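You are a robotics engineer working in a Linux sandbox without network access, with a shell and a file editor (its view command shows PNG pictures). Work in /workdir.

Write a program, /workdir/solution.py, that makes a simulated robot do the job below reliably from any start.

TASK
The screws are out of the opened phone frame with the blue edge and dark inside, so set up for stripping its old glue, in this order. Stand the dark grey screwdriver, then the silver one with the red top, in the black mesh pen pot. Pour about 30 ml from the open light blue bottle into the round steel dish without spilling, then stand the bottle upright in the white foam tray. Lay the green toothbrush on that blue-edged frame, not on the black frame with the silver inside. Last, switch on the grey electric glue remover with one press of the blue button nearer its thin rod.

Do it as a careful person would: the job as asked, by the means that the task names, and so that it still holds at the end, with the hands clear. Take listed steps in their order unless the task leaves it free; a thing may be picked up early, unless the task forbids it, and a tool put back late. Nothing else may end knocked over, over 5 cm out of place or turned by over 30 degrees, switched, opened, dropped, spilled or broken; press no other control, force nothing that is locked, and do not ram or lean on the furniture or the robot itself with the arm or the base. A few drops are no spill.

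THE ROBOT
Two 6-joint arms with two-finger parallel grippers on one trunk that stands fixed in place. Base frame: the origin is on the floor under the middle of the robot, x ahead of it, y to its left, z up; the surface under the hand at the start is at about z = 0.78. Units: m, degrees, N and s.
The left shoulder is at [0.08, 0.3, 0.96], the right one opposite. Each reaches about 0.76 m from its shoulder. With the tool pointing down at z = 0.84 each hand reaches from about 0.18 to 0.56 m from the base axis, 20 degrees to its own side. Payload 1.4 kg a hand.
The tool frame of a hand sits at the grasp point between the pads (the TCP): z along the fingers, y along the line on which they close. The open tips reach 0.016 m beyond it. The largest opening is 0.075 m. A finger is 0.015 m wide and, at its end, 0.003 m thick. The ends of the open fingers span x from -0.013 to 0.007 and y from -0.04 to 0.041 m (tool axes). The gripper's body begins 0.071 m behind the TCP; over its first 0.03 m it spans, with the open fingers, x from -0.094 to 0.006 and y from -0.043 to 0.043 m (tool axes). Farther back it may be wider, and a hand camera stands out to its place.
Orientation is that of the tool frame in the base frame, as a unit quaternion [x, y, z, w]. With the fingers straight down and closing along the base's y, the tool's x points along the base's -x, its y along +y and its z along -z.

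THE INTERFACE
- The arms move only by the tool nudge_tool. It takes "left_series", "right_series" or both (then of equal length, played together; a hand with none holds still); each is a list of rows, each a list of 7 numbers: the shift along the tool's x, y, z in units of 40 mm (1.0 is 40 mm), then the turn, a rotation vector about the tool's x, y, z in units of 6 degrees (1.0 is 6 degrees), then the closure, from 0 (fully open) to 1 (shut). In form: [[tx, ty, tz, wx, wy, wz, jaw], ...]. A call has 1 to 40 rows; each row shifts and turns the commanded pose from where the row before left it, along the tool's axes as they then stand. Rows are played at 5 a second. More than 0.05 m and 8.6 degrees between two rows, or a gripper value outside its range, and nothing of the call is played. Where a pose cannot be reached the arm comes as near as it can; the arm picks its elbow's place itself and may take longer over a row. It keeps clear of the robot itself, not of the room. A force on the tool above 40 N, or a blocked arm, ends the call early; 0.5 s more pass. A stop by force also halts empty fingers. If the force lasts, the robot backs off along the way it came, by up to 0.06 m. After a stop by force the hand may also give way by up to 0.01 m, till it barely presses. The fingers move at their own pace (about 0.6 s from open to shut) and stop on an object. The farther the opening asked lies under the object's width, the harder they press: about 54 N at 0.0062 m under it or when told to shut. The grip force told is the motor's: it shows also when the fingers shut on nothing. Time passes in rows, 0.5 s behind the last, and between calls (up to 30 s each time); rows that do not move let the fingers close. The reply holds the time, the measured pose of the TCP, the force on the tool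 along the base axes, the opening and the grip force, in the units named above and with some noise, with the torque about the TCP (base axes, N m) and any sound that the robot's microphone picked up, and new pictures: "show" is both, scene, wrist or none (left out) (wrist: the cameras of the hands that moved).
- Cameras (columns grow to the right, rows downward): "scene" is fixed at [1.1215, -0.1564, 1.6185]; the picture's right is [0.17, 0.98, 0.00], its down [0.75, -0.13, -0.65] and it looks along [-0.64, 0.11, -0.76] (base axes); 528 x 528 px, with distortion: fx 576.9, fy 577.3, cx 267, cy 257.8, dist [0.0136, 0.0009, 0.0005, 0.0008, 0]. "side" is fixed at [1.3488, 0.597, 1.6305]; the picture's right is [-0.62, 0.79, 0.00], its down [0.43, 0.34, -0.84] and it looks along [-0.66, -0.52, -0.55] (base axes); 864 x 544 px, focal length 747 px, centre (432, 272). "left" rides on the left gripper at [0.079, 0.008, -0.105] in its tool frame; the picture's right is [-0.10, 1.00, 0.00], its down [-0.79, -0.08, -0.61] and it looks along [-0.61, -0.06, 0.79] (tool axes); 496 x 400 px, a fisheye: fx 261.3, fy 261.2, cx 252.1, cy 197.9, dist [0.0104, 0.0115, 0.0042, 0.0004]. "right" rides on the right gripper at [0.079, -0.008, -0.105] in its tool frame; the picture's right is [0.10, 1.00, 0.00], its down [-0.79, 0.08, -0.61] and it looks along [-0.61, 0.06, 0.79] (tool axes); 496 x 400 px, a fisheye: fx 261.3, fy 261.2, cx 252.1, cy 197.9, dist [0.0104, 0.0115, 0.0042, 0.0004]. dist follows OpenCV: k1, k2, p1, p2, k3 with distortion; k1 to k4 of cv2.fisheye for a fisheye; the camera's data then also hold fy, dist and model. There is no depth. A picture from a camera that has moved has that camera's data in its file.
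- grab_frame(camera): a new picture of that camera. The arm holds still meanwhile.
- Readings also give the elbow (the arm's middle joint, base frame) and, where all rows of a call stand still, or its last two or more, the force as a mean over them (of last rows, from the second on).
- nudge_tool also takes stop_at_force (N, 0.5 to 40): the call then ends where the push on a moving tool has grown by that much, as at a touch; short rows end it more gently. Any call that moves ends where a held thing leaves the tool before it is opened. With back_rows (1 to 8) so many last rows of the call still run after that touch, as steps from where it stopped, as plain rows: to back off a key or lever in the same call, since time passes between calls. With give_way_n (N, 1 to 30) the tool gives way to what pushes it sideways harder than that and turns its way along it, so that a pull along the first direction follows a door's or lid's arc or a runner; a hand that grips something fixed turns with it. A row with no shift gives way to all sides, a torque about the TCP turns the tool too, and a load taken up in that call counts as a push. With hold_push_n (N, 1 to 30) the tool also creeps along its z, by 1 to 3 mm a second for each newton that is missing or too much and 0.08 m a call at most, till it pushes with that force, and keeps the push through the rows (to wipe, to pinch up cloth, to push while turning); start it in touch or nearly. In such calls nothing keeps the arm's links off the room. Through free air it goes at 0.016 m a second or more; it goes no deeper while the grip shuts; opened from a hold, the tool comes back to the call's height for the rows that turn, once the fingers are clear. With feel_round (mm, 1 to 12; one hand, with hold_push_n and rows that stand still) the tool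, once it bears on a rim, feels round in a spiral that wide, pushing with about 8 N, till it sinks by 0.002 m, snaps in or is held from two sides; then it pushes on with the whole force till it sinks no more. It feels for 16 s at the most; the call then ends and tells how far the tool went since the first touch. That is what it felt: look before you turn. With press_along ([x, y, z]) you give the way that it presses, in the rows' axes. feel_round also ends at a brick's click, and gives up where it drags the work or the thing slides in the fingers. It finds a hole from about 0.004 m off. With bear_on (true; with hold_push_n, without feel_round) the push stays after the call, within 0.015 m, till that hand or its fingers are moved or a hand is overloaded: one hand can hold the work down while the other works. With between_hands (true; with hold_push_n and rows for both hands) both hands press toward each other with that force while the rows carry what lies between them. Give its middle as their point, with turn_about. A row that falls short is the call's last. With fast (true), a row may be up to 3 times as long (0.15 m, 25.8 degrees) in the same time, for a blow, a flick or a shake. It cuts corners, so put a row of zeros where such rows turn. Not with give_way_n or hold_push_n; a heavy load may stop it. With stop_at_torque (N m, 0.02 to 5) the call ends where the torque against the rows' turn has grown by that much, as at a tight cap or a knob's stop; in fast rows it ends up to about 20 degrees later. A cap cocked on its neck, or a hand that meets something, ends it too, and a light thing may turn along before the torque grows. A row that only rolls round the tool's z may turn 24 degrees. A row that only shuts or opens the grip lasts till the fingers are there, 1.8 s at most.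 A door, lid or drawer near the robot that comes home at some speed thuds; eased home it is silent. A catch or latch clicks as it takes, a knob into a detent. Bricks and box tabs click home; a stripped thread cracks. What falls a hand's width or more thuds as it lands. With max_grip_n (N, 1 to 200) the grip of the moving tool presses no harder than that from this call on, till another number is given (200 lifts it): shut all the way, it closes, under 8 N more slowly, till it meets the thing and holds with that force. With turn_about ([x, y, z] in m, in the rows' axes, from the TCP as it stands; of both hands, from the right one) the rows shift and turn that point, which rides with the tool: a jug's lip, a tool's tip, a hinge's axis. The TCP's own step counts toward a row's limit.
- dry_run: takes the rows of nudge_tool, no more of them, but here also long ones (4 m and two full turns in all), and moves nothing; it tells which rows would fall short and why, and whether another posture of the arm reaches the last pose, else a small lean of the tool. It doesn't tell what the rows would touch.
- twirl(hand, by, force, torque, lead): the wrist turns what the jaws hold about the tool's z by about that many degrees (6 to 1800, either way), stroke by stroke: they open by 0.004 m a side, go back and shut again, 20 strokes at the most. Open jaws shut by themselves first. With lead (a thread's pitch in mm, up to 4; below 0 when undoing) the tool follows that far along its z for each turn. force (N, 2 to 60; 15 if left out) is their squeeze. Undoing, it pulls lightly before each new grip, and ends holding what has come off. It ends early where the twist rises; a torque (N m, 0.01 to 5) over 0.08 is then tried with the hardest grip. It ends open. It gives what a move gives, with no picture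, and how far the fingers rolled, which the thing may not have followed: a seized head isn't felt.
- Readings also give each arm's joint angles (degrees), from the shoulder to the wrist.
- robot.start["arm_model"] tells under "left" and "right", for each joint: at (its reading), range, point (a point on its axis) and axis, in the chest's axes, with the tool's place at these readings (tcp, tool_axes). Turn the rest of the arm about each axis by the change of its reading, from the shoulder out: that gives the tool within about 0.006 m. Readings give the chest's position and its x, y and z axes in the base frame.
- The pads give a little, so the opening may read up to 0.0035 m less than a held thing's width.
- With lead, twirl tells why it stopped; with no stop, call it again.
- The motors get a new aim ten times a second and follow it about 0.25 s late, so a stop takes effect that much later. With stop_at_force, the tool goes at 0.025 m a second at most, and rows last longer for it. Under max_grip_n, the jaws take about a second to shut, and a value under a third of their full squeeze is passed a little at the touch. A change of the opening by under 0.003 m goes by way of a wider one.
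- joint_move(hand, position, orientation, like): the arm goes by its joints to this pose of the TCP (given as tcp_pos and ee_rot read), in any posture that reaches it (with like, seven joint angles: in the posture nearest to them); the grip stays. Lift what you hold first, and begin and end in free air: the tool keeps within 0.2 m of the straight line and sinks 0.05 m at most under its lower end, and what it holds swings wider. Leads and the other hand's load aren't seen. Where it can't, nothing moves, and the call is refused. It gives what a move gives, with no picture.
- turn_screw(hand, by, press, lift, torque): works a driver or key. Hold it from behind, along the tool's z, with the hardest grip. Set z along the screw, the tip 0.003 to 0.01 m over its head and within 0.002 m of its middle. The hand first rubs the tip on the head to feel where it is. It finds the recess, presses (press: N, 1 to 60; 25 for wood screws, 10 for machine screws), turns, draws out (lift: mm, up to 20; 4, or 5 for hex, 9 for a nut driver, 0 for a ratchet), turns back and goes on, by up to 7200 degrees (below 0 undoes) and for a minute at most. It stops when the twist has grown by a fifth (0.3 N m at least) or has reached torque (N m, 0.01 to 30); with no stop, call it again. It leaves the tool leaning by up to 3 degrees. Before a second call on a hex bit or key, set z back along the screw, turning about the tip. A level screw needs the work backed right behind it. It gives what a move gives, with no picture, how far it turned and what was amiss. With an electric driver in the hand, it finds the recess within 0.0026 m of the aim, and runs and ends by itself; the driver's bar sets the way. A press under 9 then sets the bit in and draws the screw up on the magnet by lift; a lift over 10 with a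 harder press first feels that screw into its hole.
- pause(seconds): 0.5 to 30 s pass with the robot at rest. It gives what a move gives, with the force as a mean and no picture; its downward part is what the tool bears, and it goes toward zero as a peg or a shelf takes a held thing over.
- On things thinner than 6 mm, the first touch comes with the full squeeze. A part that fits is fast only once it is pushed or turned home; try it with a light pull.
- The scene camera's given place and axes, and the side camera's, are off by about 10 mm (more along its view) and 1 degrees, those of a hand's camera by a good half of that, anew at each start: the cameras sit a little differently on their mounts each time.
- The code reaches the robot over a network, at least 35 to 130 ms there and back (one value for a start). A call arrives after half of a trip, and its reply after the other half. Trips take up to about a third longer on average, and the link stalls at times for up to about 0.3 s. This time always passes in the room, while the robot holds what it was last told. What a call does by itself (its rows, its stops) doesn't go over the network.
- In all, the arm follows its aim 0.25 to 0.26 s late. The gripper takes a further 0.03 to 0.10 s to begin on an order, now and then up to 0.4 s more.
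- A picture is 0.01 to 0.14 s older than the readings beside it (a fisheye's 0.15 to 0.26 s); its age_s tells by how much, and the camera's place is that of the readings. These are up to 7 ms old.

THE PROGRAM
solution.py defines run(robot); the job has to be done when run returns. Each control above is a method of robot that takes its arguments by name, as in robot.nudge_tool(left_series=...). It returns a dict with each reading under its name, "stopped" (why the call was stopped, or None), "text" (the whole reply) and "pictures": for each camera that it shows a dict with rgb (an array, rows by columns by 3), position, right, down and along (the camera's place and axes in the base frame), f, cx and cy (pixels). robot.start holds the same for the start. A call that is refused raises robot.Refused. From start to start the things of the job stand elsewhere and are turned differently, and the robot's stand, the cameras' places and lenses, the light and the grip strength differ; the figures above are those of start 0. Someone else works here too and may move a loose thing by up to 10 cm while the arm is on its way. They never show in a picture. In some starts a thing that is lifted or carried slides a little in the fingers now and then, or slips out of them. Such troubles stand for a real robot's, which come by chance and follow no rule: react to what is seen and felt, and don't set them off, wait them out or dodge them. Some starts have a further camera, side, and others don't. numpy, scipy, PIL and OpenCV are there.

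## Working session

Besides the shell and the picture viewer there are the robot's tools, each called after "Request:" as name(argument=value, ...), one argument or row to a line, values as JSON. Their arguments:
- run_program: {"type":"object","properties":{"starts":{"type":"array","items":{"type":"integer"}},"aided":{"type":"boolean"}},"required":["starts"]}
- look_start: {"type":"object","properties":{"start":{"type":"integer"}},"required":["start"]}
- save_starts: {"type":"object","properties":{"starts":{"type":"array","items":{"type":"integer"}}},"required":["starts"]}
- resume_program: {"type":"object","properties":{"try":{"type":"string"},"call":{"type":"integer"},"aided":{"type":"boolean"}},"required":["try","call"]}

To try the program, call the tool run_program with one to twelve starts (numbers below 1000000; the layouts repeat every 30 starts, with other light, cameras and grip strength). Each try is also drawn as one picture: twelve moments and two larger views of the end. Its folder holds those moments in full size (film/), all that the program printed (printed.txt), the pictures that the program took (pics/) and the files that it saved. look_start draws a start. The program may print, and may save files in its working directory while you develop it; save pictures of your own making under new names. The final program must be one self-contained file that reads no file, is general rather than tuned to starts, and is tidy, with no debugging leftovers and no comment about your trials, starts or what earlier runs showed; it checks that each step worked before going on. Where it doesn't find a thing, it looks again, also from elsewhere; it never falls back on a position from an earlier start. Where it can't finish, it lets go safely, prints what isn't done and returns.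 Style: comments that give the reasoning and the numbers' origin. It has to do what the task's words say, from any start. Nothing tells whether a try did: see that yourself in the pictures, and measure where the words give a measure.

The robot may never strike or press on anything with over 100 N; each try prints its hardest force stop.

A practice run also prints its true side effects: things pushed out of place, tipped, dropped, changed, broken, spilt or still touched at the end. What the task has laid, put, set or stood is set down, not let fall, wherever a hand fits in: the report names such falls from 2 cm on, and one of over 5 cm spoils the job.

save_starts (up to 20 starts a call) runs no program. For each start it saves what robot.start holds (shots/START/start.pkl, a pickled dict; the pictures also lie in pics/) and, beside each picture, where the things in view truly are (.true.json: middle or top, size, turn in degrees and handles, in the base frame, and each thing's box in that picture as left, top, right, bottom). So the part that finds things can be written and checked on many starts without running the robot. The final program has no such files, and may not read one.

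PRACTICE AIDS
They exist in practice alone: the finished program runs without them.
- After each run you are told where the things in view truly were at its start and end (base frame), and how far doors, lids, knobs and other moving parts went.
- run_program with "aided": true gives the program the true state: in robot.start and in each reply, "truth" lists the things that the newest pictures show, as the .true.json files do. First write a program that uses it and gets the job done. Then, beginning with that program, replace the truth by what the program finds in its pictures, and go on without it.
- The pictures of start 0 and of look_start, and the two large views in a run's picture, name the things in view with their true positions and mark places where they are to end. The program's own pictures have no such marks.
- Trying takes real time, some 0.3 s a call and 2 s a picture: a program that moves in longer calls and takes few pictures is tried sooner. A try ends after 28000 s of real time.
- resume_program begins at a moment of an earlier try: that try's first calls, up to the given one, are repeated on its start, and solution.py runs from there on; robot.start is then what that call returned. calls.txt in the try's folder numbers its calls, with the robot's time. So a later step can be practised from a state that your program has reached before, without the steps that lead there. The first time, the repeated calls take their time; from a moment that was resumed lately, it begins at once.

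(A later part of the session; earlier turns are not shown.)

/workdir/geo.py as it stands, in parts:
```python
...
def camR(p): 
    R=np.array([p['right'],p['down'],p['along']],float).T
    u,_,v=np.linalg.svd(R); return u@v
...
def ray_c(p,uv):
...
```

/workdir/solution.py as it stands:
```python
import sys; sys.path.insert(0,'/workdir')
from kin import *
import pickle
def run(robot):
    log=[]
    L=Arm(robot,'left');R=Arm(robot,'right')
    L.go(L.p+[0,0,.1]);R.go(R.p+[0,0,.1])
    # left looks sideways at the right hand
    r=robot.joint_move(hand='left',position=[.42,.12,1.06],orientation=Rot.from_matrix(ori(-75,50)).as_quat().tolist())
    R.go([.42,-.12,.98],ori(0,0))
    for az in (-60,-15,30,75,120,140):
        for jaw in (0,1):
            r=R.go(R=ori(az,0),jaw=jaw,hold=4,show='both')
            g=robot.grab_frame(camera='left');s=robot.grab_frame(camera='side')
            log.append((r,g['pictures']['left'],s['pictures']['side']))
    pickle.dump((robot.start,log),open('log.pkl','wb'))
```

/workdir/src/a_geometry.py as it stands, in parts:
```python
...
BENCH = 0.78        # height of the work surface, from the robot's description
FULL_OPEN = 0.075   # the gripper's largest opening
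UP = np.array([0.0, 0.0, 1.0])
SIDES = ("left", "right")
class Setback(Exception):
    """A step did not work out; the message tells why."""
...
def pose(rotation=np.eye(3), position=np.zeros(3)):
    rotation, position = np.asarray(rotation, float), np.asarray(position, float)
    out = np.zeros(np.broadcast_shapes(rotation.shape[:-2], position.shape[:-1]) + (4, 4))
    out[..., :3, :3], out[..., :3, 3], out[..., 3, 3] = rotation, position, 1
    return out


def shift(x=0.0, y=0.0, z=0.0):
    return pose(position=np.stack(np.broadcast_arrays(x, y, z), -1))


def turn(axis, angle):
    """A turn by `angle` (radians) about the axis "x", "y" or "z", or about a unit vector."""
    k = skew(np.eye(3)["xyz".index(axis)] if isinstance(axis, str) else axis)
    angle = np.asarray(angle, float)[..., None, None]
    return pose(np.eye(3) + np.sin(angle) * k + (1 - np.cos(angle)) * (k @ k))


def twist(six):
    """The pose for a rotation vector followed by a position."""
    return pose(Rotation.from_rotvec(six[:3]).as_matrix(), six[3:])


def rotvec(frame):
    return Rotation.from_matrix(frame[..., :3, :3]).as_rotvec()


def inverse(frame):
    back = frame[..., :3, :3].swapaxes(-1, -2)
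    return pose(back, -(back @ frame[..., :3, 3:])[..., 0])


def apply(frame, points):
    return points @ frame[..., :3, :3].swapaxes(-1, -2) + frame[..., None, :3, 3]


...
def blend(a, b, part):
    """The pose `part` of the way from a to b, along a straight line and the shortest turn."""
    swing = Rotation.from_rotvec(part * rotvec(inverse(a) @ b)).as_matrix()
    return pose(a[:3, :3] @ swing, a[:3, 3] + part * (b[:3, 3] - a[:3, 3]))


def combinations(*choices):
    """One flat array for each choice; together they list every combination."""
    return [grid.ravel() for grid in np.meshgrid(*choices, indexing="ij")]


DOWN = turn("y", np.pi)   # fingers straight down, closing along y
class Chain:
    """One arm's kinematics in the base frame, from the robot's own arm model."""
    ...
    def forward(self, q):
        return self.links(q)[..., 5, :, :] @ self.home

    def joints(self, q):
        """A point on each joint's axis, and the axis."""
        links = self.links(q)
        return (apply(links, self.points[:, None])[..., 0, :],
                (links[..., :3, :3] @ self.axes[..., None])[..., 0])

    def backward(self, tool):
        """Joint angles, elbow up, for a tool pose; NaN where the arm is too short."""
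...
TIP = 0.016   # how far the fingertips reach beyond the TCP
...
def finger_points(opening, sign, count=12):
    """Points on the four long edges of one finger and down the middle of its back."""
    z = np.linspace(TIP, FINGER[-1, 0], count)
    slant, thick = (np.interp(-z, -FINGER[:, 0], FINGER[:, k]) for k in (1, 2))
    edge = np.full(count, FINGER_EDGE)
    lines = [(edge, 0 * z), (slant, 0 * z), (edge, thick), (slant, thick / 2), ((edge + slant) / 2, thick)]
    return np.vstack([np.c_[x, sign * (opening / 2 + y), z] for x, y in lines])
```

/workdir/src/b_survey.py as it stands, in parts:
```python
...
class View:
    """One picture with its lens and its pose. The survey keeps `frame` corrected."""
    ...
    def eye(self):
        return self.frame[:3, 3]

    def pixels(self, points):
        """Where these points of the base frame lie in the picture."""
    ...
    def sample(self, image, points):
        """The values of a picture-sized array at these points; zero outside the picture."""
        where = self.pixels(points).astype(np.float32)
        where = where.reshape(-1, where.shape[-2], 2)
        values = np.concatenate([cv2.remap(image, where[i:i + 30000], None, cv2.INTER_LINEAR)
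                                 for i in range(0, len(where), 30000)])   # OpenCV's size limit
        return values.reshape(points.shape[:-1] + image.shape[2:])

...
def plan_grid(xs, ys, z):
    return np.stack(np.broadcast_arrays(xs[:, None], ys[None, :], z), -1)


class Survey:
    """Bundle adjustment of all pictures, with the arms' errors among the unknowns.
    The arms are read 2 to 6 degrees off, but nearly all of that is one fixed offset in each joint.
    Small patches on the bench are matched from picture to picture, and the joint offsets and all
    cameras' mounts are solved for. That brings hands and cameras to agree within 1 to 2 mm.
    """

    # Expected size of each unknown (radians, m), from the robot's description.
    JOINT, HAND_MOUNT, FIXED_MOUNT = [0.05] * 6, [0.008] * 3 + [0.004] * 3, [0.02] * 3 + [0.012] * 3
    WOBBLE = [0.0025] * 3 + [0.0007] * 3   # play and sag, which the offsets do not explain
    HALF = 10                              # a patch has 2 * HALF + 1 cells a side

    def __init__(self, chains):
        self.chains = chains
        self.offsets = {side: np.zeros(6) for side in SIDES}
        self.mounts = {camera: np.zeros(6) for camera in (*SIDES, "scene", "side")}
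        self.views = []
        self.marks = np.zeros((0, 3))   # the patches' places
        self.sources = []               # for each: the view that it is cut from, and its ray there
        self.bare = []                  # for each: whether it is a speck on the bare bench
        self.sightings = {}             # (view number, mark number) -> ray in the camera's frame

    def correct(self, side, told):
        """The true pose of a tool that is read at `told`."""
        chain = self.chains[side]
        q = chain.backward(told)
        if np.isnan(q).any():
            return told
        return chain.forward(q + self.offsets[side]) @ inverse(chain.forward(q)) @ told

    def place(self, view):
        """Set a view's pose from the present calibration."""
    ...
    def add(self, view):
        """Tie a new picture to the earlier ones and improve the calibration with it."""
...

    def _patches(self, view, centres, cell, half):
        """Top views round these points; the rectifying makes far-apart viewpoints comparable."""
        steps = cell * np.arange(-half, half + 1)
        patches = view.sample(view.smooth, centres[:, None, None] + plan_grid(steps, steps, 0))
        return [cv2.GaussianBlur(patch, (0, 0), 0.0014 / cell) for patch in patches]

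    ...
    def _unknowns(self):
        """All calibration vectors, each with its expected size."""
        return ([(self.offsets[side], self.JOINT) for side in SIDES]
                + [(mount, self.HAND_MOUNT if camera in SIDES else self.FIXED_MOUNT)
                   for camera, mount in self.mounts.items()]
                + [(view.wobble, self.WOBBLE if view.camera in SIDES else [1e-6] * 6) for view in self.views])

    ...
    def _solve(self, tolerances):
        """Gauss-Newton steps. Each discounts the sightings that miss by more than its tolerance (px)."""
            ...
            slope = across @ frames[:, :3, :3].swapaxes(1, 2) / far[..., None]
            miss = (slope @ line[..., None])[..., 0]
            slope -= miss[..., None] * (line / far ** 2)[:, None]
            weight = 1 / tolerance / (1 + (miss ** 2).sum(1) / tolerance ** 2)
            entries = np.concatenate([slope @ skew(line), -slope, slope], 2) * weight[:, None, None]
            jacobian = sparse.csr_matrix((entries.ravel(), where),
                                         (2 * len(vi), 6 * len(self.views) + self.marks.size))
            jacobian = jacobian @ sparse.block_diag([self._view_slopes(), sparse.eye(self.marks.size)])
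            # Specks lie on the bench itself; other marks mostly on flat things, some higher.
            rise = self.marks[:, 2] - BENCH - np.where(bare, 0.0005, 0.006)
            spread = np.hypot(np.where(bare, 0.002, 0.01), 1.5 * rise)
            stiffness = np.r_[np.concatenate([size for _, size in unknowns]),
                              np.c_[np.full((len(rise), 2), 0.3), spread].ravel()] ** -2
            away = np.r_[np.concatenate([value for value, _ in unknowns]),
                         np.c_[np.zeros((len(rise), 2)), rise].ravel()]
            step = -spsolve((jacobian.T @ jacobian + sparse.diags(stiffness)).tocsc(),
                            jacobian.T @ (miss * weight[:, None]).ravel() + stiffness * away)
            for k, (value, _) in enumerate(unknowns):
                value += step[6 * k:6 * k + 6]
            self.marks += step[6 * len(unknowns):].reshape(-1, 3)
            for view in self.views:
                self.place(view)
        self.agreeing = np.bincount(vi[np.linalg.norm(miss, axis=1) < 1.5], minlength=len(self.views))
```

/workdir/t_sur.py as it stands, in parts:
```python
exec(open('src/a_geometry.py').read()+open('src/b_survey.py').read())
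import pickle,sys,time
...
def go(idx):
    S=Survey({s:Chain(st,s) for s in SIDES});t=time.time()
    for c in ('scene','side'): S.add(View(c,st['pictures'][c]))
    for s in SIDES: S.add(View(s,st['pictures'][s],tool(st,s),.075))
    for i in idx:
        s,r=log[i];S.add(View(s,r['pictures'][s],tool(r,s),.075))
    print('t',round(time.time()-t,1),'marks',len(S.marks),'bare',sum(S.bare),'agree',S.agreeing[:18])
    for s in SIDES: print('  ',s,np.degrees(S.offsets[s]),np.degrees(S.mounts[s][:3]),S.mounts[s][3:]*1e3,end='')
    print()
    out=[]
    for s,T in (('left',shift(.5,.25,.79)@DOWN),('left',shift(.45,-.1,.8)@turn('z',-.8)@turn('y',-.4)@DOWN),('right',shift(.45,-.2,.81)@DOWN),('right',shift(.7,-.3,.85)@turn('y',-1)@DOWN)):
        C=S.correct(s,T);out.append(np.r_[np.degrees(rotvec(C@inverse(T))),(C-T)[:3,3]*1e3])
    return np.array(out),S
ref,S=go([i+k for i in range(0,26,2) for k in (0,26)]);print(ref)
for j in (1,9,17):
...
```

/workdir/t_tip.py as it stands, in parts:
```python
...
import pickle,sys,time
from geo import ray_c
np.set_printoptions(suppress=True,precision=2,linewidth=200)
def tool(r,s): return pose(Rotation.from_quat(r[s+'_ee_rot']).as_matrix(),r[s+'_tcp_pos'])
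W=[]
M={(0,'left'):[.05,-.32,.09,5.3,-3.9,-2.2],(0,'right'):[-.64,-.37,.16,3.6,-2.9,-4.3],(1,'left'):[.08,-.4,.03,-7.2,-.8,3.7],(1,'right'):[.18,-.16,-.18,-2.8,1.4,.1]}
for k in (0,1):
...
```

View /workdir/view/a.png

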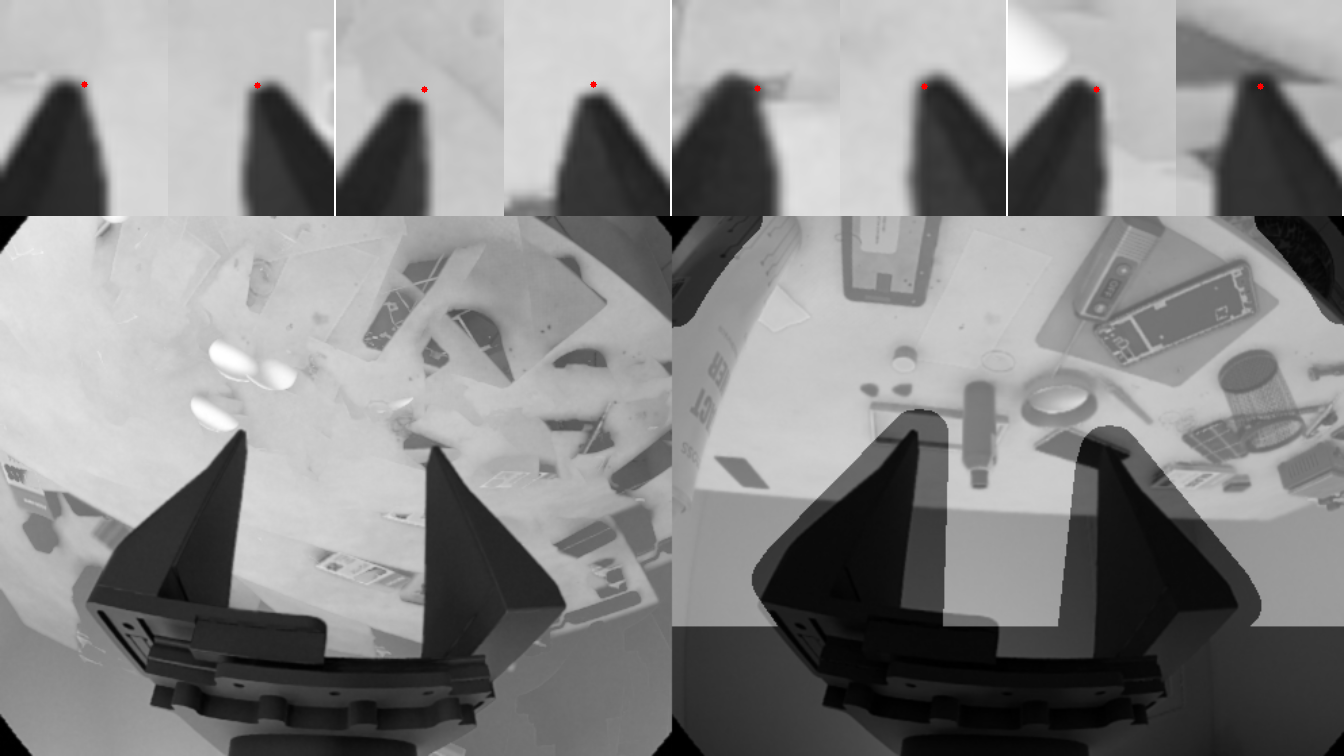

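```bash
cd /workdir; python3 - <<'E'
s=open('src/b_survey.py').read()
s=s.replace('''        self.sightings = {}             # (view number, mark number) -> ray in the camera's frame
''','''        self.sightings = {}             # (view number, mark number) -> ray in the camera's frame
        self.tips = {}                  # side -> a view of its camera, and the open fingertips' pixels
''')
s=s.replace('''    def _patches(self''','''    def find_tips(self, views):
        """Find the open fingertips in a hand's pictures; that fixes the camera against its fingers."""
        view = views[0]
        # The fingers are dark in every picture, while the background is bright in at least one.
        brightest = np.max([v.smooth[..., 0] for v in views], 0)
        found = []
        for u, v in view.pixels(apply(view.tool, self.TIPS)).astype(int):
            crop = cv2.resize(brightest[v - 25:v + 35, u - 25:u + 25], None, fx=4, fy=4)
            parts, _ = ndimage.label(crop < (crop.min() + np.percentile(crop, 80)) / 2)
            rows, columns = np.nonzero(parts == np.bincount(parts[-1], minlength=2)[1:].argmax() + 1)
            end = rows < rows.min(initial=0x7fff) + 8
            if not 20 < end.sum() < 300 or rows.min() == 0:   # no slim tip stands out
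                return
            found.append([u - 25 + (columns[end].mean() - 1.5) / 4, v - 25 + (rows.min() - 2) / 4])
        self.tips[view.camera] = view, np.array(found)
        self._solve([2, 1, 1])

    def _tip_terms(self):
        """The fingertips' misses and their slopes, as rows of the least-squares problem."""
        slopes, misses = np.zeros((4 * len(SIDES), 6 * len(self._unknowns()))), np.zeros(4 * len(SIDES))
        for k, side in enumerate(SIDES):
            if side in self.tips:
                view, found = self.tips[side]
                tips = apply(view.frame @ twist(view.wobble) @ inverse(view.frame) @ view.tool, self.TIPS)
                seen = view.pixels(tips)
                misses[4 * k:4 * k + 4] = (seen - found).ravel()
                for i, nudge in enumerate(1e-4 * np.eye(6)):
                    moved = apply(view.frame @ twist(-nudge) @ inverse(view.frame), tips)
                    slopes[4 * k:4 * k + 4, 6 * (2 + k) + i] = (view.pixels(moved) - seen).ravel() / 1e-4
        trust = 2 / (1 + misses ** 2 / 25)   # good to half a pixel, unless something else was found
        return slopes * trust[:, None], misses * trust

    def _patches(self''')
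s=s.replace('''    HALF = 10 ''','''    TIPS = np.array([[0.004, -0.0395, TIP], [0.004, 0.0395, TIP]])   # the open fingers' very ends
    HALF = 10 ''')
s=s.replace('''            # Specks lie on''','''            tip_slopes, tip_misses = self._tip_terms()
            tip_slopes = np.pad(tip_slopes, ((0, 0), (0, self.marks.size)))
            jacobian = sparse.vstack([jacobian, sparse.csr_matrix(tip_slopes)])
            misses = np.r_[(miss * weight[:, None]).ravel(), tip_misses]
            # Specks lie on''')
s=s.replace('''jacobian.T @ (miss * weight[:, None]).ravel() + stiffness''','''jacobian.T @ misses + stiffness''')
open('src/b_survey.py','w').write(s)
s=open('t_sur.py').read()
s=s.replace("    print('t',","    for s in SIDES: S.find_tips([v for v in S.views if v.camera==s]); print(S._tip_terms()[1],end='')\n    print('t',").replace('range(0,26,2)','range(0,26,3)')
s=s.replace("    for s in SIDES: print('  ',s,np.degrees(S.offsets[s]),np.degrees(S.mounts[s][:3]),S.mounts[s][3:]*1e3,end='')\n    print()\n","")
s+='''
from geo import ray_c
v=S.views[0]
print(v.lens['position'],v.eye)
'''
open('t_sur.py','w').write(s)
E
python3 t_sur.py runs/004_start0 > o0.txt 2>&1 & python3 t_sur.py runs/004_start1 > o1.txt 2>&1; wait; cat o0.txt o1.txt
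python3 - <<'E'
from geo import *
d=pickle.load(open('shots/0/start.pkl','rb'))['pictures']
def tri(*obs):
    A=np.zeros((3,3));b=np.zeros(3)
    for c,uv in obs:
        r=camR(d[c])@ray_c(d[c],np.array(uv,float));M=np.eye(3)-np.outer(r,r);A+=M;b+=M@d[c]['position']
    return np.linalg.solve(A,b).round(3)
print('pole foot',tri(('scene',(241,70)),('side',(612,204))))
print('beam front right top',tri(('scene',(42,150)),('side',(400,184))))
for z in (.86,.88):
  for c,uv in (('side',(400,184)),('side',(824,262)),('side',(452,155)),('side',(782,325)),('scene',(42,148)),('scene',(452,92))):
    r=camR(d[c])@ray_c(d[c],np.array(uv,float));print((d[c]['position']+r*(z-d[c]['position'][2])/r[2]).round(3),end='')
  print()
E
```

```text
[ 1.52 -0.08 -2.68  0.49  0.    0.    0.    0.  ][ 1.56 -0.07 -2.49  0.49  1.16  0.11 -1.17  0.02]t 20.8 marks 1115 bare 67 agree [234 194  80  84 117 141 238 248 244 141 175 271 151 152 117 166 163 282]
[[-0.71  2.27  3.92 -7.   13.18 -1.7 ]
 [ 0.47  2.63  3.43  5.92 17.92 -5.61]
 [-0.05 -2.11  1.05  6.87 14.59 -1.67]
 [ 0.45 -2.03  0.98  7.15 20.5   6.06]]
[ 0.24  0.05 -0.58 -0.1   0.    0.    0.    0.  ][ 0.24  0.05 -0.58 -0.1   0.    0.    0.    0.  ]t 8.1 marks 685 bare 27 agree [191 153  66  74 211 153 184 215 172 148 153 123]
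[[-0.1, -0.2, -0.4, 0.4, -2.0, 1.3], [-0.1, -0.1, -0.4, -1.3, -2.1, 1.6], [0.3, -0.1, -0.6, -1.6, -1.7, -1.2], [0.4, -0.1, -0.2, -2.1, -2.6, -0.5]]
[ 0.72  0.   -1.38  0.35  0.    0.    0.    0.  ][ 0.69 -0.   -1.28  0.32  0.05 -0.02  0.02  0.08]t 8.2 marks 690 bare 27 agree [187 164  63  72 118 202 153 100 169 177  99 145]
[[0.2, 0.1, -0.7, -0.3, -5.0, -0.3], [0.2, -0.0, -0.7, -4.6, -4.7, -0.5], [-0.2, -0.1, -0.9, -4.9, -4.4, 3.5], [0.3, -0.1, -0.9, -5.3, -4.6, 4.4]]
[ 0.86  0.06 -1.45  0.31  0.    0.    0.    0.  ][ 0.78  0.03 -1.34  0.29  0.29 -0.25 -0.23  0.14]t 7.9 marks 679 bare 32 agree [190 172  64  70 154 168 118 149 179 117 141 111]
[[0.1, 0.1, -0.2, 1.9, -2.4, -1.2], [0.1, 0.0, -0.2, -0.9, -3.2, -1.4], [0.1, -0.1, -0.1, 0.3, -0.9, -0.2], [0.0, -0.1, -0.1, 0.0, -1.6, 0.2]]
[ 1.12 -0.16  1.62] [ 1.12 -0.13  1.6 ]
[ 2.02  0.02 -3.12  0.62  0.    0.    0.    0.  ][ 2.08  0.   -2.71  0.62  1.21  0.14 -1.34  0.32]t 21.9 marks 1087 bare 58 agree [232 234  71  76 118 146 250 227 260 118 165 263 129 145 119 157 166 264]
[[  0.49   1.25   1.91  -4.44   0.44  -1.31]
 [  0.65   1.19   1.91  -3.21   3.4   -3.58]
 [ -3.88   1.3    7.14  -5.85  -0.69  -2.21]
 [ -6.13   2.09   1.93  -3.31   9.46 -10.07]]
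[ 0.84  0.13 -0.93 -0.05  0.    0.    0.    0.  ][ 0.83  0.14 -0.89 -0.08  0.56 -0.1  -1.08  0.28]t 7.8 marks 689 bare 29 agree [181 192  63  75 218 142 193 172 190 143 179 110]
[[-0.3, -0.2, 0.0, -0.9, 0.3, 1.0], [-0.3, 0.0, -0.1, -0.1, 0.6, 1.5], [0.2, -0.1, -0.2, -0.3, 0.8, -0.5], [0.3, -0.2, 0.1, -0.3, 0.9, 0.1]]
[ 1.28  0.09 -1.87  0.6   0.    0.    0.    0.  ][ 1.26  0.1  -1.63  0.56  0.61  0.09 -0.47  0.24]t 7.8 marks 681 bare 25 agree [187 190  60  75 106 195 156 111 165 153 103 131]
[[0.2, -0.2, -0.0, -2.3, -1.7, 2.0], [-0.1, -0.2, 0.0, -2.9, -0.7, 2.5], [-0.1, -0.2, -0.2, -3.2, 1.1, 1.2], [0.3, -0.2, -0.1, -2.8, 2.9, 2.2]]
[ 1.65  0.34 -1.52  0.29  0.    0.    0.    0.  ][ 1.57  0.31 -1.43  0.28  0.17 -0.43 -0.3   0.23]t 7.4 marks 661 bare 21 agree [211 197  60  75 155 134  97 137 169  94 129 112]
[[0.2, -0.2, 0.1, 0.5, -0.5, 0.4], [-0.1, -0.2, 0.1, -0.1, -0.8, 0.7], [0.4, -0.0, 0.1, 0.1, 0.2, 0.2], [0.0, -0.1, 0.3, 0.1, -0.3, 0.8]]
[1.11 0.21 1.6 ] [1.11 0.19 1.59]
pole foot [-0.093 -0.004  0.848]
beam front right top [ 0.118 -0.452  0.841]
[ 0.176 -0.413  0.86 ][-0.07   0.444  0.86 ][-0.026 -0.414  0.86 ][0.185 0.442 0.86 ][ 0.11  -0.448  0.86 ][0.068 0.459 0.86 ]
[ 0.206 -0.387  0.88 ][-0.034  0.448  0.88 ][ 0.01  -0.388  0.88 ][0.215 0.446 0.88 ][ 0.137 -0.44   0.88 ][0.096 0.443 0.88 ]
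```

```bash
cd /workdir; cat > src/c_motion.py <<'E'


# ---------------------------------------------------------------------------
# What the arms must keep clear of
# ---------------------------------------------------------------------------

def balls(points, radius):
    """Rows of x, y, z and radius: the form in which all moving shapes are checked."""
    points = np.asarray(points, float)
    return np.concatenate([points, np.broadcast_to(radius, points.shape[:-1])[..., None]], -1)


def carried(frame, shape):
    """A shape of balls given in a frame, in the base frame."""
    return balls(apply(frame, shape[:, :3]), shape[:, 3])


def gap_between(a, b):
    """The least gap between two shapes (or stacks of shapes) of balls."""
    apart = np.linalg.norm(a[..., :, None, :3] - b[..., None, :, :3], axis=-1)
    return (apart - a[..., :, None, 3] - b[..., None, :, 3]).min((-1, -2))


def gap_to_tube(shape, centre, radius, height, wall):
    """The least gap to an upright tube on the bench; a wall as thick as the radius makes it solid."""
    aside = abs(np.linalg.norm(shape[..., :2] - centre[:2], axis=-1) - (radius - wall / 2)) - wall / 2
    above = shape[..., 2] - BENCH - height
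    outside = np.hypot(np.maximum(aside, 0), np.maximum(above, 0))
    return (outside + np.minimum(np.maximum(aside, above), 0) - shape[..., 3]).min(-1)


class Room:
    """A cautious height map of the bench, plus the tall things of the job as exact shapes."""

    CELL, TALLEST = 0.008, 0.26   # nothing on a repair bench is taller than a spray can
    # The beam that carries the arms (corners, measured in the pictures).
    BEAM = np.array([[-0.14, -0.455, 0.70], [0.125, 0.455, 0.85]])

    def __init__(self):
        self.xs, self.ys = np.arange(-0.1, 1.0, self.CELL), np.arange(-0.95, 0.95, self.CELL)
        self.zs = np.arange(0, self.TALLEST + 0.1, self.CELL)
        self.tubes = {}   # name -> centre, radius, height, wall
        self.set_heights(np.full((len(self.xs), len(self.ys)), self.TALLEST))

    def carve(self, views):
        """Whatever a camera sees the orange bench through is free, and so is all above it."""
        levels = self.zs[self.zs < self.TALLEST]
        grid = plan_grid(self.xs, self.ys, BENCH)
        heights, votes = np.full(grid.shape[:2], self.TALLEST), np.zeros(grid.shape[:2], int)
        for view in views:
            bench = cv2.erode(view.bench, np.ones((3, 3)))
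            free = np.array([view.sample(bench, grid + z * UP) > 0.9 for z in levels])
            heights = np.minimum(heights, np.where(free.any(0), levels[free.argmax(0)], self.TALLEST))
            votes += free[0]
        # Beside the bench no bench is seen either, but nothing stands there.
        top = np.zeros(votes.shape, np.uint8)
        seen = cv2.erode((votes >= 2).astype(np.uint8), np.ones((3, 3)))
        cv2.fillConvexPoly(top, cv2.convexHull(cv2.findNonZero(seen)), 1)
        # A view can carve a thin tunnel by mistake; closing the map fills such holes again.
        self.set_heights(cv2.morphologyEx(heights * top, cv2.MORPH_CLOSE, np.ones((2, 2))))

    def set_heights(self, heights):
        self.heights = heights
        solid = self.zs <= heights[..., None]
        self.distance = ndimage.distance_transform_edt(~solid, sampling=self.CELL).astype(np.float32)

    def note_tube(self, name, centre, radius, height, wall):
        """Keep an exact shape for this thing, in place of its coarse outline in the height map."""
        self.tubes[name] = centre, radius, height, wall
        near = np.hypot(self.xs[:, None] - centre[0], self.ys - centre[1]) < radius + 0.03
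        if self.heights[near].max(initial=0) > 0.024:
            self.set_heights(np.where(near, np.minimum(self.heights, 0.024), self.heights))

    def gap(self, shape, skip=(), over=0.0):
        """The least gap of a shape to the room; the height map counts only from `over` upward."""
        cells = (shape[..., :3] - [self.xs[0], self.ys[0], BENCH - over]) / self.CELL
        gaps = [ndimage.map_coordinates(self.distance, np.moveaxis(cells, -1, 0), order=1, mode="nearest"),
                np.linalg.norm(shape[..., :3] - np.clip(shape[..., :3], *self.BEAM), axis=-1)]
        gaps = [(gap - shape[..., 3]).min(-1) for gap in gaps]
        gaps += [gap_to_tube(shape, *tube) for name, tube in self.tubes.items() if name not in skip]
        return np.min(gaps, 0)


# ---------------------------------------------------------------------------
# One arm: its moves are planned in true poses and sent in the poses that it reads
# ---------------------------------------------------------------------------

# The gripper's body, its motors, and the camera on its stalk (tool frame).
HAND = np.vstack([balls(np.stack(combinations([-0.082, -0.044, -0.006], [-0.032, 0, 0.032], -0.08), 1), 0.017),
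                  [[-0.044, 0, -0.115, 0.035], [-0.044, 0, -0.165, 0.04], [-0.085, 0, -0.105, 0.02],
                   [0.035, 0, -0.118, 0.012], [0.083, 0, -0.112, 0.026]]])
STEADY, GENTLE = (0.03, 7.0), (0.012, 3.0)   # paces: metres and degrees in a row


class Arm:
    def __init__(self, robot, side, survey, room):
        self.robot, self.side, self.survey, self.room = robot, side, survey, room
        self.chain, self.reply = survey.chains[side], robot.start
        self.other = None
        self.aim = self.told             # the commanded pose, which the rows add up from
        self.opening = self.width        # the commanded opening
        self.load = np.zeros((0, 4))     # the shape of what it holds (tool frame)
        self.random = np.random.default_rng(0)

    # -- readings

    @property
    def told(self):
        return pose(Rotation.from_quat(self.reply[self.side + "_ee_rot"]).as_matrix(),
                    self.reply[self.side + "_tcp_pos"])

    @property
    def tool(self):
        return self.survey.correct(self.side, self.told)

    @property
    def q(self):
        return np.radians(self.reply[self.side + "_joint angles"])[Chain.JOINTS] + self.survey.offsets[self.side]

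    @property
    def width(self):
        return self.reply[self.side + "_grip_width"]

    def look(self):
        """A picture from this hand, once it is at rest (the pictures are up to 0.26 s old)."""
        self.send([self.aim], show="wrist")
        picture = self.reply["pictures"][self.side]
        return self.survey.place(View(self.side, picture, self.told, self.width))

    # -- checks on postures; q may be a whole stack of them

    def slack(self, q):
        """How far (radians) the joints stay from their ends and from a stretched elbow."""
        told = q - self.survey.offsets[self.side]
        low = self.chain.limits[:, 0].copy()
        low[2] = np.radians(25)   # the arm is fully stretched at 14 degrees
        return np.nan_to_num(np.minimum(told - low, self.chain.limits[:, 1] - told).min(-1), nan=-1)

    def limbs(self, q):
        """Balls along the upper arm and the forearm, and for the wrist's motor."""
        points, _ = self.chain.joints(q)
        wrist = apply(self.chain.forward(q), self.chain.wrist[None])[..., 0, :]
        part = np.linspace(0, 1, 5)[:, None]
        runs = [points[..., k, None, :] * (1 - part) + points[..., k + 1, None, :] * part for k in (1, 2)]
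        return balls(np.concatenate([*runs, (wrist + 1.7 * (points[..., 4, :] - wrist))[..., None, :]], -2), 0.04)

    def fingers(self, opening):
        return balls(np.vstack([finger_points(opening, sign, 7) for sign in (-1, 1)]), 0.0)

    def gap(self, q, opening=None, skip=(), working=False):
        """The least gap of the arm and its load to anything.

        When `working`, the fingers and the load may come down among flat things (up to 4 cm).
        """
        tool, limbs = self.chain.forward(q), self.limbs(q)
        hand = carried(tool, HAND)
        slim = carried(tool, np.vstack([self.fingers(self.width if opening is None else opening), self.load]))
        others = np.vstack([self.other.limbs(self.other.q), carried(self.other.tool, HAND),
                            carried(self.other.tool, np.array([[0, 0, -0.02, 0.05]]))])
        outer = np.concatenate([hand[..., -5:, :], slim[..., ::9, :]], -2)
        return np.min([self.room.gap(np.concatenate([hand, limbs[..., 4:, :]], -2)),
                       self.room.gap(slim, skip, 0.04 if working else 0.0),
                       gap_between(outer, limbs[..., :9, :]),
                       gap_between(np.concatenate([outer, limbs[..., 4:, :]], -2), others) - 0.02], 0)

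    def rate(self, tools, opening=None, skip=()):
        """For each run of tool poses (n, steps, 4, 4): its joints' slack and its least gap."""
        q = self.chain.backward(tools)
        slack, gap = self.slack(q).min(-1), np.full(len(q), -1.0)
        possible = np.flatnonzero(slack > 0.03)
        for i in range(0, len(possible), 200):
            part = possible[i:i + 200]
            gap[part] = self.gap(q[part], opening, skip, working=True).min(-1)
        return slack, gap

    # -- moves

    def send(self, aims, **options):
        """Play one row for each of these commanded poses."""
        closure = float(np.clip(1 - self.opening / FULL_OPEN, 0, 1))
        for i in range(0, len(aims), 40):
            rows = []
            for aim in aims[i:i + 40]:
                step, self.aim = inverse(self.aim) @ aim, aim
                rows.append([*(step[:3, 3] / 0.04).tolist(), *(np.degrees(rotvec(step)) / 6).tolist(), closure])
            self.reply = self.robot.nudge_tool(**{self.side + "_series": rows}, **options)
            if self.reply["stopped"]:
                self.aim = self.told
                raise Setback(f"the {self.side} arm was stopped: {self.reply['stopped']}")

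    def drive(self, postures, pace=STEADY, **options):
        """Go through these true postures, in rows no longer than the pace."""
        told = np.vstack([self.chain.backward(self.aim), postures - self.survey.offsets[self.side]])
        told[0] = np.where(np.isnan(told[0]), told[1], told[0])
        dense = np.vstack([np.linspace(a, b, 2 + int(abs(b - a).max() / 0.02))[1:] for a, b in zip(told, told[1:])])
        dense = np.vstack([told[0], dense])
        tools = self.chain.forward(dense)
        steps = inverse(tools[:-1]) @ tools[1:]
        effort = np.max([np.linalg.norm(steps[:, :3, 3], axis=1) / pace[0],
                         np.degrees(np.linalg.norm(rotvec(steps), axis=1)) / pace[1],
                         np.degrees(abs(np.diff(dense, axis=0)).max(1)) / (1.5 * pace[1])], 0)
        effort = np.r_[0, np.cumsum(effort + 1e-9)]
        marks = np.linspace(0, effort[-1], int(np.ceil(effort[-1])) + 1)[1:]
        self.send(self.chain.forward(np.stack([np.interp(marks, effort, joint) for joint in dense.T], 1)), **options)

    def line(self, goal, pace=STEADY, **options):
        """Go straight to a true pose."""
        start = self.tool
        postures = self.chain.backward(np.array([blend(start, goal, part) for part in np.linspace(0, 1, 9)[1:]]))
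        if self.slack(postures[-1]) < -0.02 or np.isnan(postures).any():
            raise Setback(f"the {self.side} arm cannot follow its path")
        self.drive(postures, pace, **options)

    def settle(self, goal, within=0.001):
        """The soft joints stop some millimetres short; aim beyond the goal until the hand is there."""
        wanted = self.chain.backward(goal)
        for _ in range(6):
            if np.linalg.norm(self.tool[:3, 3] - goal[:3, 3]) < within:
                break
            missing = wanted - self.chain.backward(self.tool)
            self.drive([self.chain.backward(self.aim) + self.survey.offsets[self.side] + missing], GENTLE)

    def travel(self, goal, pace=STEADY):
        """Go to a true pose by a path of postures that keeps clear of everything."""
        start, end = self.q, self.chain.backward(goal)
        if self.slack(end) < 0:
            raise Setback(f"the {self.side} arm cannot reach its goal")
        ends = self.gap(np.array([start, end]))

        def clear(a, b):
            run = np.linspace(a, b, 3 + int(abs(b - a).max() / 0.04))
            at = self.chain.forward(run)[:, :3, 3]
            # 3 cm all round, except that it may leave and arrive at a tighter spot.
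            wanted = np.min([ends[k] - 0.004 + 0.2 * np.linalg.norm(at - tool[:3, 3], axis=1)
                             for k, tool in enumerate((self.tool, goal))], 0)
            return (self.gap(run) >= np.minimum(wanted, 0.03)).all()

        # A roadmap of postures: above both ends, then scattered ones, until a way is found.
        nodes, reached = [start], {0: [start]}
        lifted = [self.chain.backward(shift(z=rise) @ tool) for tool in (self.tool, goal) for rise in (0.05, 0.11)]
        nodes += [q for q in lifted if self.slack(q) > 0] + [end]
        last, tried = len(nodes) - 1, set()
        for _ in range(25):
            for _ in range(4):
                for j, i in itertools.product([last, *range(len(nodes))], list(reached)):
                    if j not in reached and last not in reached and (i, j) not in tried:
                        tried.add((i, j))
                        if clear(nodes[i], nodes[j]):
                            reached[j] = reached[i] + [nodes[j]]
            if last in reached:
                return self.drive(np.array(reached[last][1:]), pace)
            more = (start + self.random.random((60, 1)) * (end - start)
                    + self.random.normal(0, 0.3, (60, 6)) - [0, 0.25, 0, 0.15, 0, 0])
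            more = more[self.slack(more) > 0.05]
            nodes += list(more[self.gap(more) > 0.04][:3])
        raise Setback(f"the {self.side} arm finds no clear path")

    def grip(self, opening, **options):
        self.opening = opening
        self.send([self.aim], **options)
E
cat > src/z_exp.py <<'E'

import pickle
class Rec:
    def __init__(s,robot): s.robot=robot;s.start=robot.start;s.Refused=robot.Refused;s.log=[('start',{},robot.start)]
    def __getattr__(s,n):
        def f(**k):
            r=getattr(s.robot,n)(**k);s.log.append((n,k,r));return r
        return f
    def save(s): pickle.dump(s.log,open('log.pkl','wb'))
np.set_printoptions(suppress=True,precision=2,linewidth=200)
F=open('out.txt','w')
def P(*a): print(*a,file=F,flush=True)
def run(robot):
    robot=Rec(robot)
    try: exp(robot)
    finally: robot.save()
def exp(robot):
    st=robot.start
    S=Survey({s:Chain(st,s) for s in SIDES});room=Room()
    A={s:Arm(robot,s,S,room) for s in SIDES};A['left'].other=A['right'];A['right'].other=A['left']
    for c in ('scene','side'): S.add(View(c,st['pictures'][c]))
    for s in SIDES: S.add(View(s,st['pictures'][s],A[s].told,.075))
    d=np.radians
    for s,sg in (('left',1),('right',-1)):
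        a=A[s]
        a.line(shift(0,-sg*.008,.03)@a.tool); a.line(shift(.36,sg*.25,1.09)@turn('y',-.5)@DOWN)
    for s,sg in (('left',1),('right',-1)):
        a=A[s];V=[]
        for (x,y,z,tilt,yaw,roll) in [(.36,.25,1.09,28,0,0),(.52,.3,1.08,28,0,-75),(.52,.05,1.08,28,20,80),(.3,.1,1.08,30,-20,-30),(.6,.2,1.1,40,25,20),(.45,.2,.98,5,-15,10)]:
            az=np.arctan2(sg*(y-.3),x-.06)
            T=shift(x,sg*y,z)@turn('z',az)@turn('y',-d(tilt))@turn('x',d(sg*yaw))@DOWN@turn('z',d(-sg*roll))
            q=a.chain.backward(T);P(s,np.degrees(q),a.slack(q))
            if a.slack(q)<0: continue
            a.drive([q]);V.append(S.add(a.look()))
        S.find_tips(V)
        if s=='left': a.drive([a.chain.backward(shift(.3,sg*.3,1.09)@turn('y',-.5)@DOWN)])
    P(S.agreeing,S._tip_terms()[1])
    room.carve(S.views)
    pickle.dump((S,room),open('sr.pkl','wb')) if 0 else None
    np.save('h.npy',room.heights)
    for s,pts in (('right',[(.52,-.32,0),(.58,.0,15)]),('left',[(.40,.29,0),(.45,.13,0),(.6,.05,25)])):
        a=A[s]
        if s=='right': pts=pts[:1]
        for w in (.075,.05,.025,0.01,0):
            a.grip(w);a.look()
        for x,y,tilt in pts[:2]:
            az=np.arctan2(y-a.chain.base[1],x-.06)
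            T=shift(x,y,BENCH)@turn('z',az)@turn('y',-d(tilt))@DOWN@shift(z=-TIP)
            a.travel(shift(z=.06)@T)
            def rep(tag,G): P(tag,'err mm',(a.tool-G)[:3,3]*1e3,'lag',np.degrees(a.chain.backward(a.aim)-a.chain.backward(a.told)),'F',a.reply[s+'_ft_force'])
            rep('arrive',shift(z=.06)@T)
            z0=a.tool[2,3];S.add(a.look());P('recal dz',(a.tool[2,3]-z0)*1e3)
            G=shift(z=.02)@T;a.line(G,GENTLE);rep('line',G)
            for k in range(4):
                a.drive([a.chain.backward(a.aim)+S.offsets[s]+a.chain.backward(G)-a.chain.backward(a.tool)],GENTLE);rep('settle',G)
            for k in range(14):
                a.send([shift(z=-.002)@a.aim]);P('  down',k,'tip',((a.tool-T)[:3,3]*1e3).round(1),a.reply[s+'_ft_force'])
            a.line(shift(z=.06)@T)
        a.travel(shift(.3,a.chain.base[1],1.09)@turn('y',-.5)@DOWN)
E
cat src/a_geometry.py src/b_survey.py src/c_motion.py src/z_exp.py > solution.py
```

```text
(no output)
```

Request:
run_program(
  starts=[0],
)

```text
start 0: the program crashed; ended at 51 s after 31 calls; force stops 0; side effects: none; picture: runs/006_start0/film.png
truly, at the start (base frame, m): grey precision screwdriver middle [0.395, 0.164, 0.787], turned 125.0 degrees; pen pot middle [0.47, 0.026, 0.829], turned 82.0 degrees; silver precision screwdriver middle [0.486, 0.262, 0.786], turned -148.0 degrees; alcohol bottle middle [0.619, -0.291, 0.841], turned -57.0 degrees; steel screw dish middle [0.64, -0.17, 0.792], turned -90.0 degrees; foam screen tray top [0.72, -0.32, 0.784], turned -90.0 degrees; cleaning toothbrush middle [0.528, 0.168, 0.786], turned -56.0 degrees; blue phone frame middle [0.448, -0.13, 0.786], turned -123.0 degrees; glue remover power button middle [0.454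, -0.221, 0.807], slid to -0.0 (shut 0.0, open 0.002); glue remover speed button middle [0.413, -0.223, 0.807], slid to -0.0 (shut 0.0, open 0.002); electric glue remover middle [0.421, -0.223, 0.794], turned 3.0 degrees; black phone frame middle [0.433, -0.394, 0.784], turned -90.0 degrees; screen glue tube middle [0.517, 0.316, 0.79], turned -138.0 degrees; phone middle [0.445, 0.41, 0.784], turned -82.0 degrees; peeled screen film middle [0.511, -0.313, 0.78], its own corners [[0.436, -0.267, 0.78], [0.428, -0.333, 0.78], [0.588, -0.365, 0.78], [0.591, -0.293, 0.781]], 100% lying open; silver screwdriver swivel top middle [0.544, 0.297, 0.789], turned to -0.0 degrees (shut 0.0, open 360.0)
truly, at the end (base frame, m): grey precision screwdriver middle [0.395, 0.164, 0.787], turned 125.0 degrees; pen pot middle [0.47, 0.026, 0.829], turned 82.0 degrees; silver precision screwdriver middle [0.486, 0.262, 0.786], turned -148.0 degrees; alcohol bottle middle [0.619, -0.291, 0.841], turned -57.0 degrees; steel screw dish middle [0.64, -0.17, 0.792], turned -90.0 degrees; foam screen tray top [0.72, -0.32, 0.784], turned -90.0 degrees; cleaning toothbrush middle [0.528, 0.168, 0.786], turned -56.0 degrees; blue phone frame middle [0.448, -0.13, 0.786], turned -123.0 degrees; glue remover power button middle [0.454, -0.221, 0.807], slid to -0.0 (shut 0.0, open 0.002); glue remover speed button middle [0.413, -0.223, 0.807], slid to -0.0 (shut 0.0, open 0.002); electric glue remover middle [0.421, -0.223, 0.794], turned 3.0 degrees; glue remover rod middle [0.524, -0.217, 0.794], turned to 0.0 degrees (shut 0.0, open 360.0); work mat middle [0.461, -0.142, 0.781], turned -90.0 degrees; peeled screen film middle [0.511, -0.313, 0.78], its own corners [[0.436, -0.267, 0.78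], [0.428, -0.333, 0.78], [0.588, -0.365, 0.78], [0.591, -0.293, 0.781]], 100% lying open; red rubber band middle [0.573, -0.273, 0.781]; tweezers spring leg middle [0.595, -0.097, 0.785], turned to -0.0 degrees (shut 0.0, open 3.0)
truly, parts that move: glue remover power button slides from 0 (shut) to 2 (open) mm: -0 at the start, -0 to -0 on the way, -0 at the end; glue remover speed button slides from 0 (shut) to 2 (open) mm: -0 at the start, -0 to -0 on the way, -0 at the end; silver screwdriver swivel top turns from 0 (shut) to 360 (open) degrees: -0 at the start, -0 to -0 on the way, -0 at the end; glue remover rod turns from 0 (shut) to 360 (open) degrees: 0 at the start, 0 to 0 on the way, 0 at the end; contact cleaner spray button slides from 0 (shut) to 2 (open) mm: -0 at the start, -0 to -0 on the way, -0 at the end; grey screwdriver swivel top turns from 0 (shut) to 360 (open) degrees: -0 at the start, -0 to -0 on the way, -0 at the end; screen heater dial turns from 0 (shut) to 180 (open) degrees: 0 at the start, 0 to 0 on the way, 0 at the end; tweezers spring leg turns from 0 (shut) to 3 (open) degrees: -0 at the start, -0 to -0 on the way, -0 at the end
Traceback (most recent call last):
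  File "solution.py", line 743, in run
    try: exp(robot)
         ~~~^^^^^^^
  File "solution.py", line 777, in exp
    a.travel(shift(z=.06)@T)
    ~~~~~~~~^^^^^^^^^^^^^^^^
  File "solution.py", line 724, in travel
    raise Setback(f"the {self.side} arm finds no clear path")
<run_path>.Setback: the right arm finds no clear path
```

```bash
cd /workdir; ls . src runs; cat runs/006_start0/out.txt; python3 -c "
import numpy as np,cv2
h=np.load('runs/006_start0/h.npy')
im=cv2.applyColorMap(np.clip(h/.12*255,0,255).astype(np.uint8),cv2.COLORMAP_JET)
cv2.imwrite('view/a.png',cv2.resize(im,None,fx=4,fy=4,interpolation=cv2.INTER_NEAREST))"
```

```text
.:
__pycache__
ana.py
ana2.py
boxfit.py
geo.py
grip.py
kin.py
o0.txt
o1.txt
pics
runs
sfm.py
shots
solution.py
src
start0
t_col.py
t_kin.py
t_sur.py
t_tip.py
tab.py
tab2.py
view

runs:
003_start0
004_start0
004_start1
005_start0
006_start0

src:
a_geometry.py
b_survey.py
c_motion.py
z_exp.py
left [ 9.49 -4.66 85.1  71.56 90.01  0.02] 0.3080007979970878
left [  6.21  23.78  57.57  70.78  92.91 -69.51] 0.3299439285120205
left [ 30.58    nan    nan    nan 110.96  81.95] -1.0
left [ 32.01  -5.58  89.86  68.47  66.26 -37.37] 0.3753061366228052
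left [ 17.23    nan    nan    nan 119.21  25.92] -1.0
left [ 7.74 38.19 54.52 84.1  74.52  3.14] 0.09549605580831044
right [ 9.44 -4.66 85.1  71.56 89.99 -0.02] 0.255900794977612
right [  6.17  23.81  57.53  70.8   92.89 -69.54] 0.2627040901487192
right [ 30.57    nan    nan    nan 110.95  81.94] -1.0
right [ 31.96  -5.59  89.87  68.48  66.24 -37.42] 0.3060655262213505
right [ 17.22    nan    nan    nan 119.2   25.9 ] -1.0
right [ 7.71 38.21 54.5  84.11 74.52  3.1 ] 0.028701083369154556
[197 177  67  77 241 121 138 163 252 147 187 173] [ 0.08 -0.05 -0.81 -0.09  0.54  0.05  0.03 -0.11]
```

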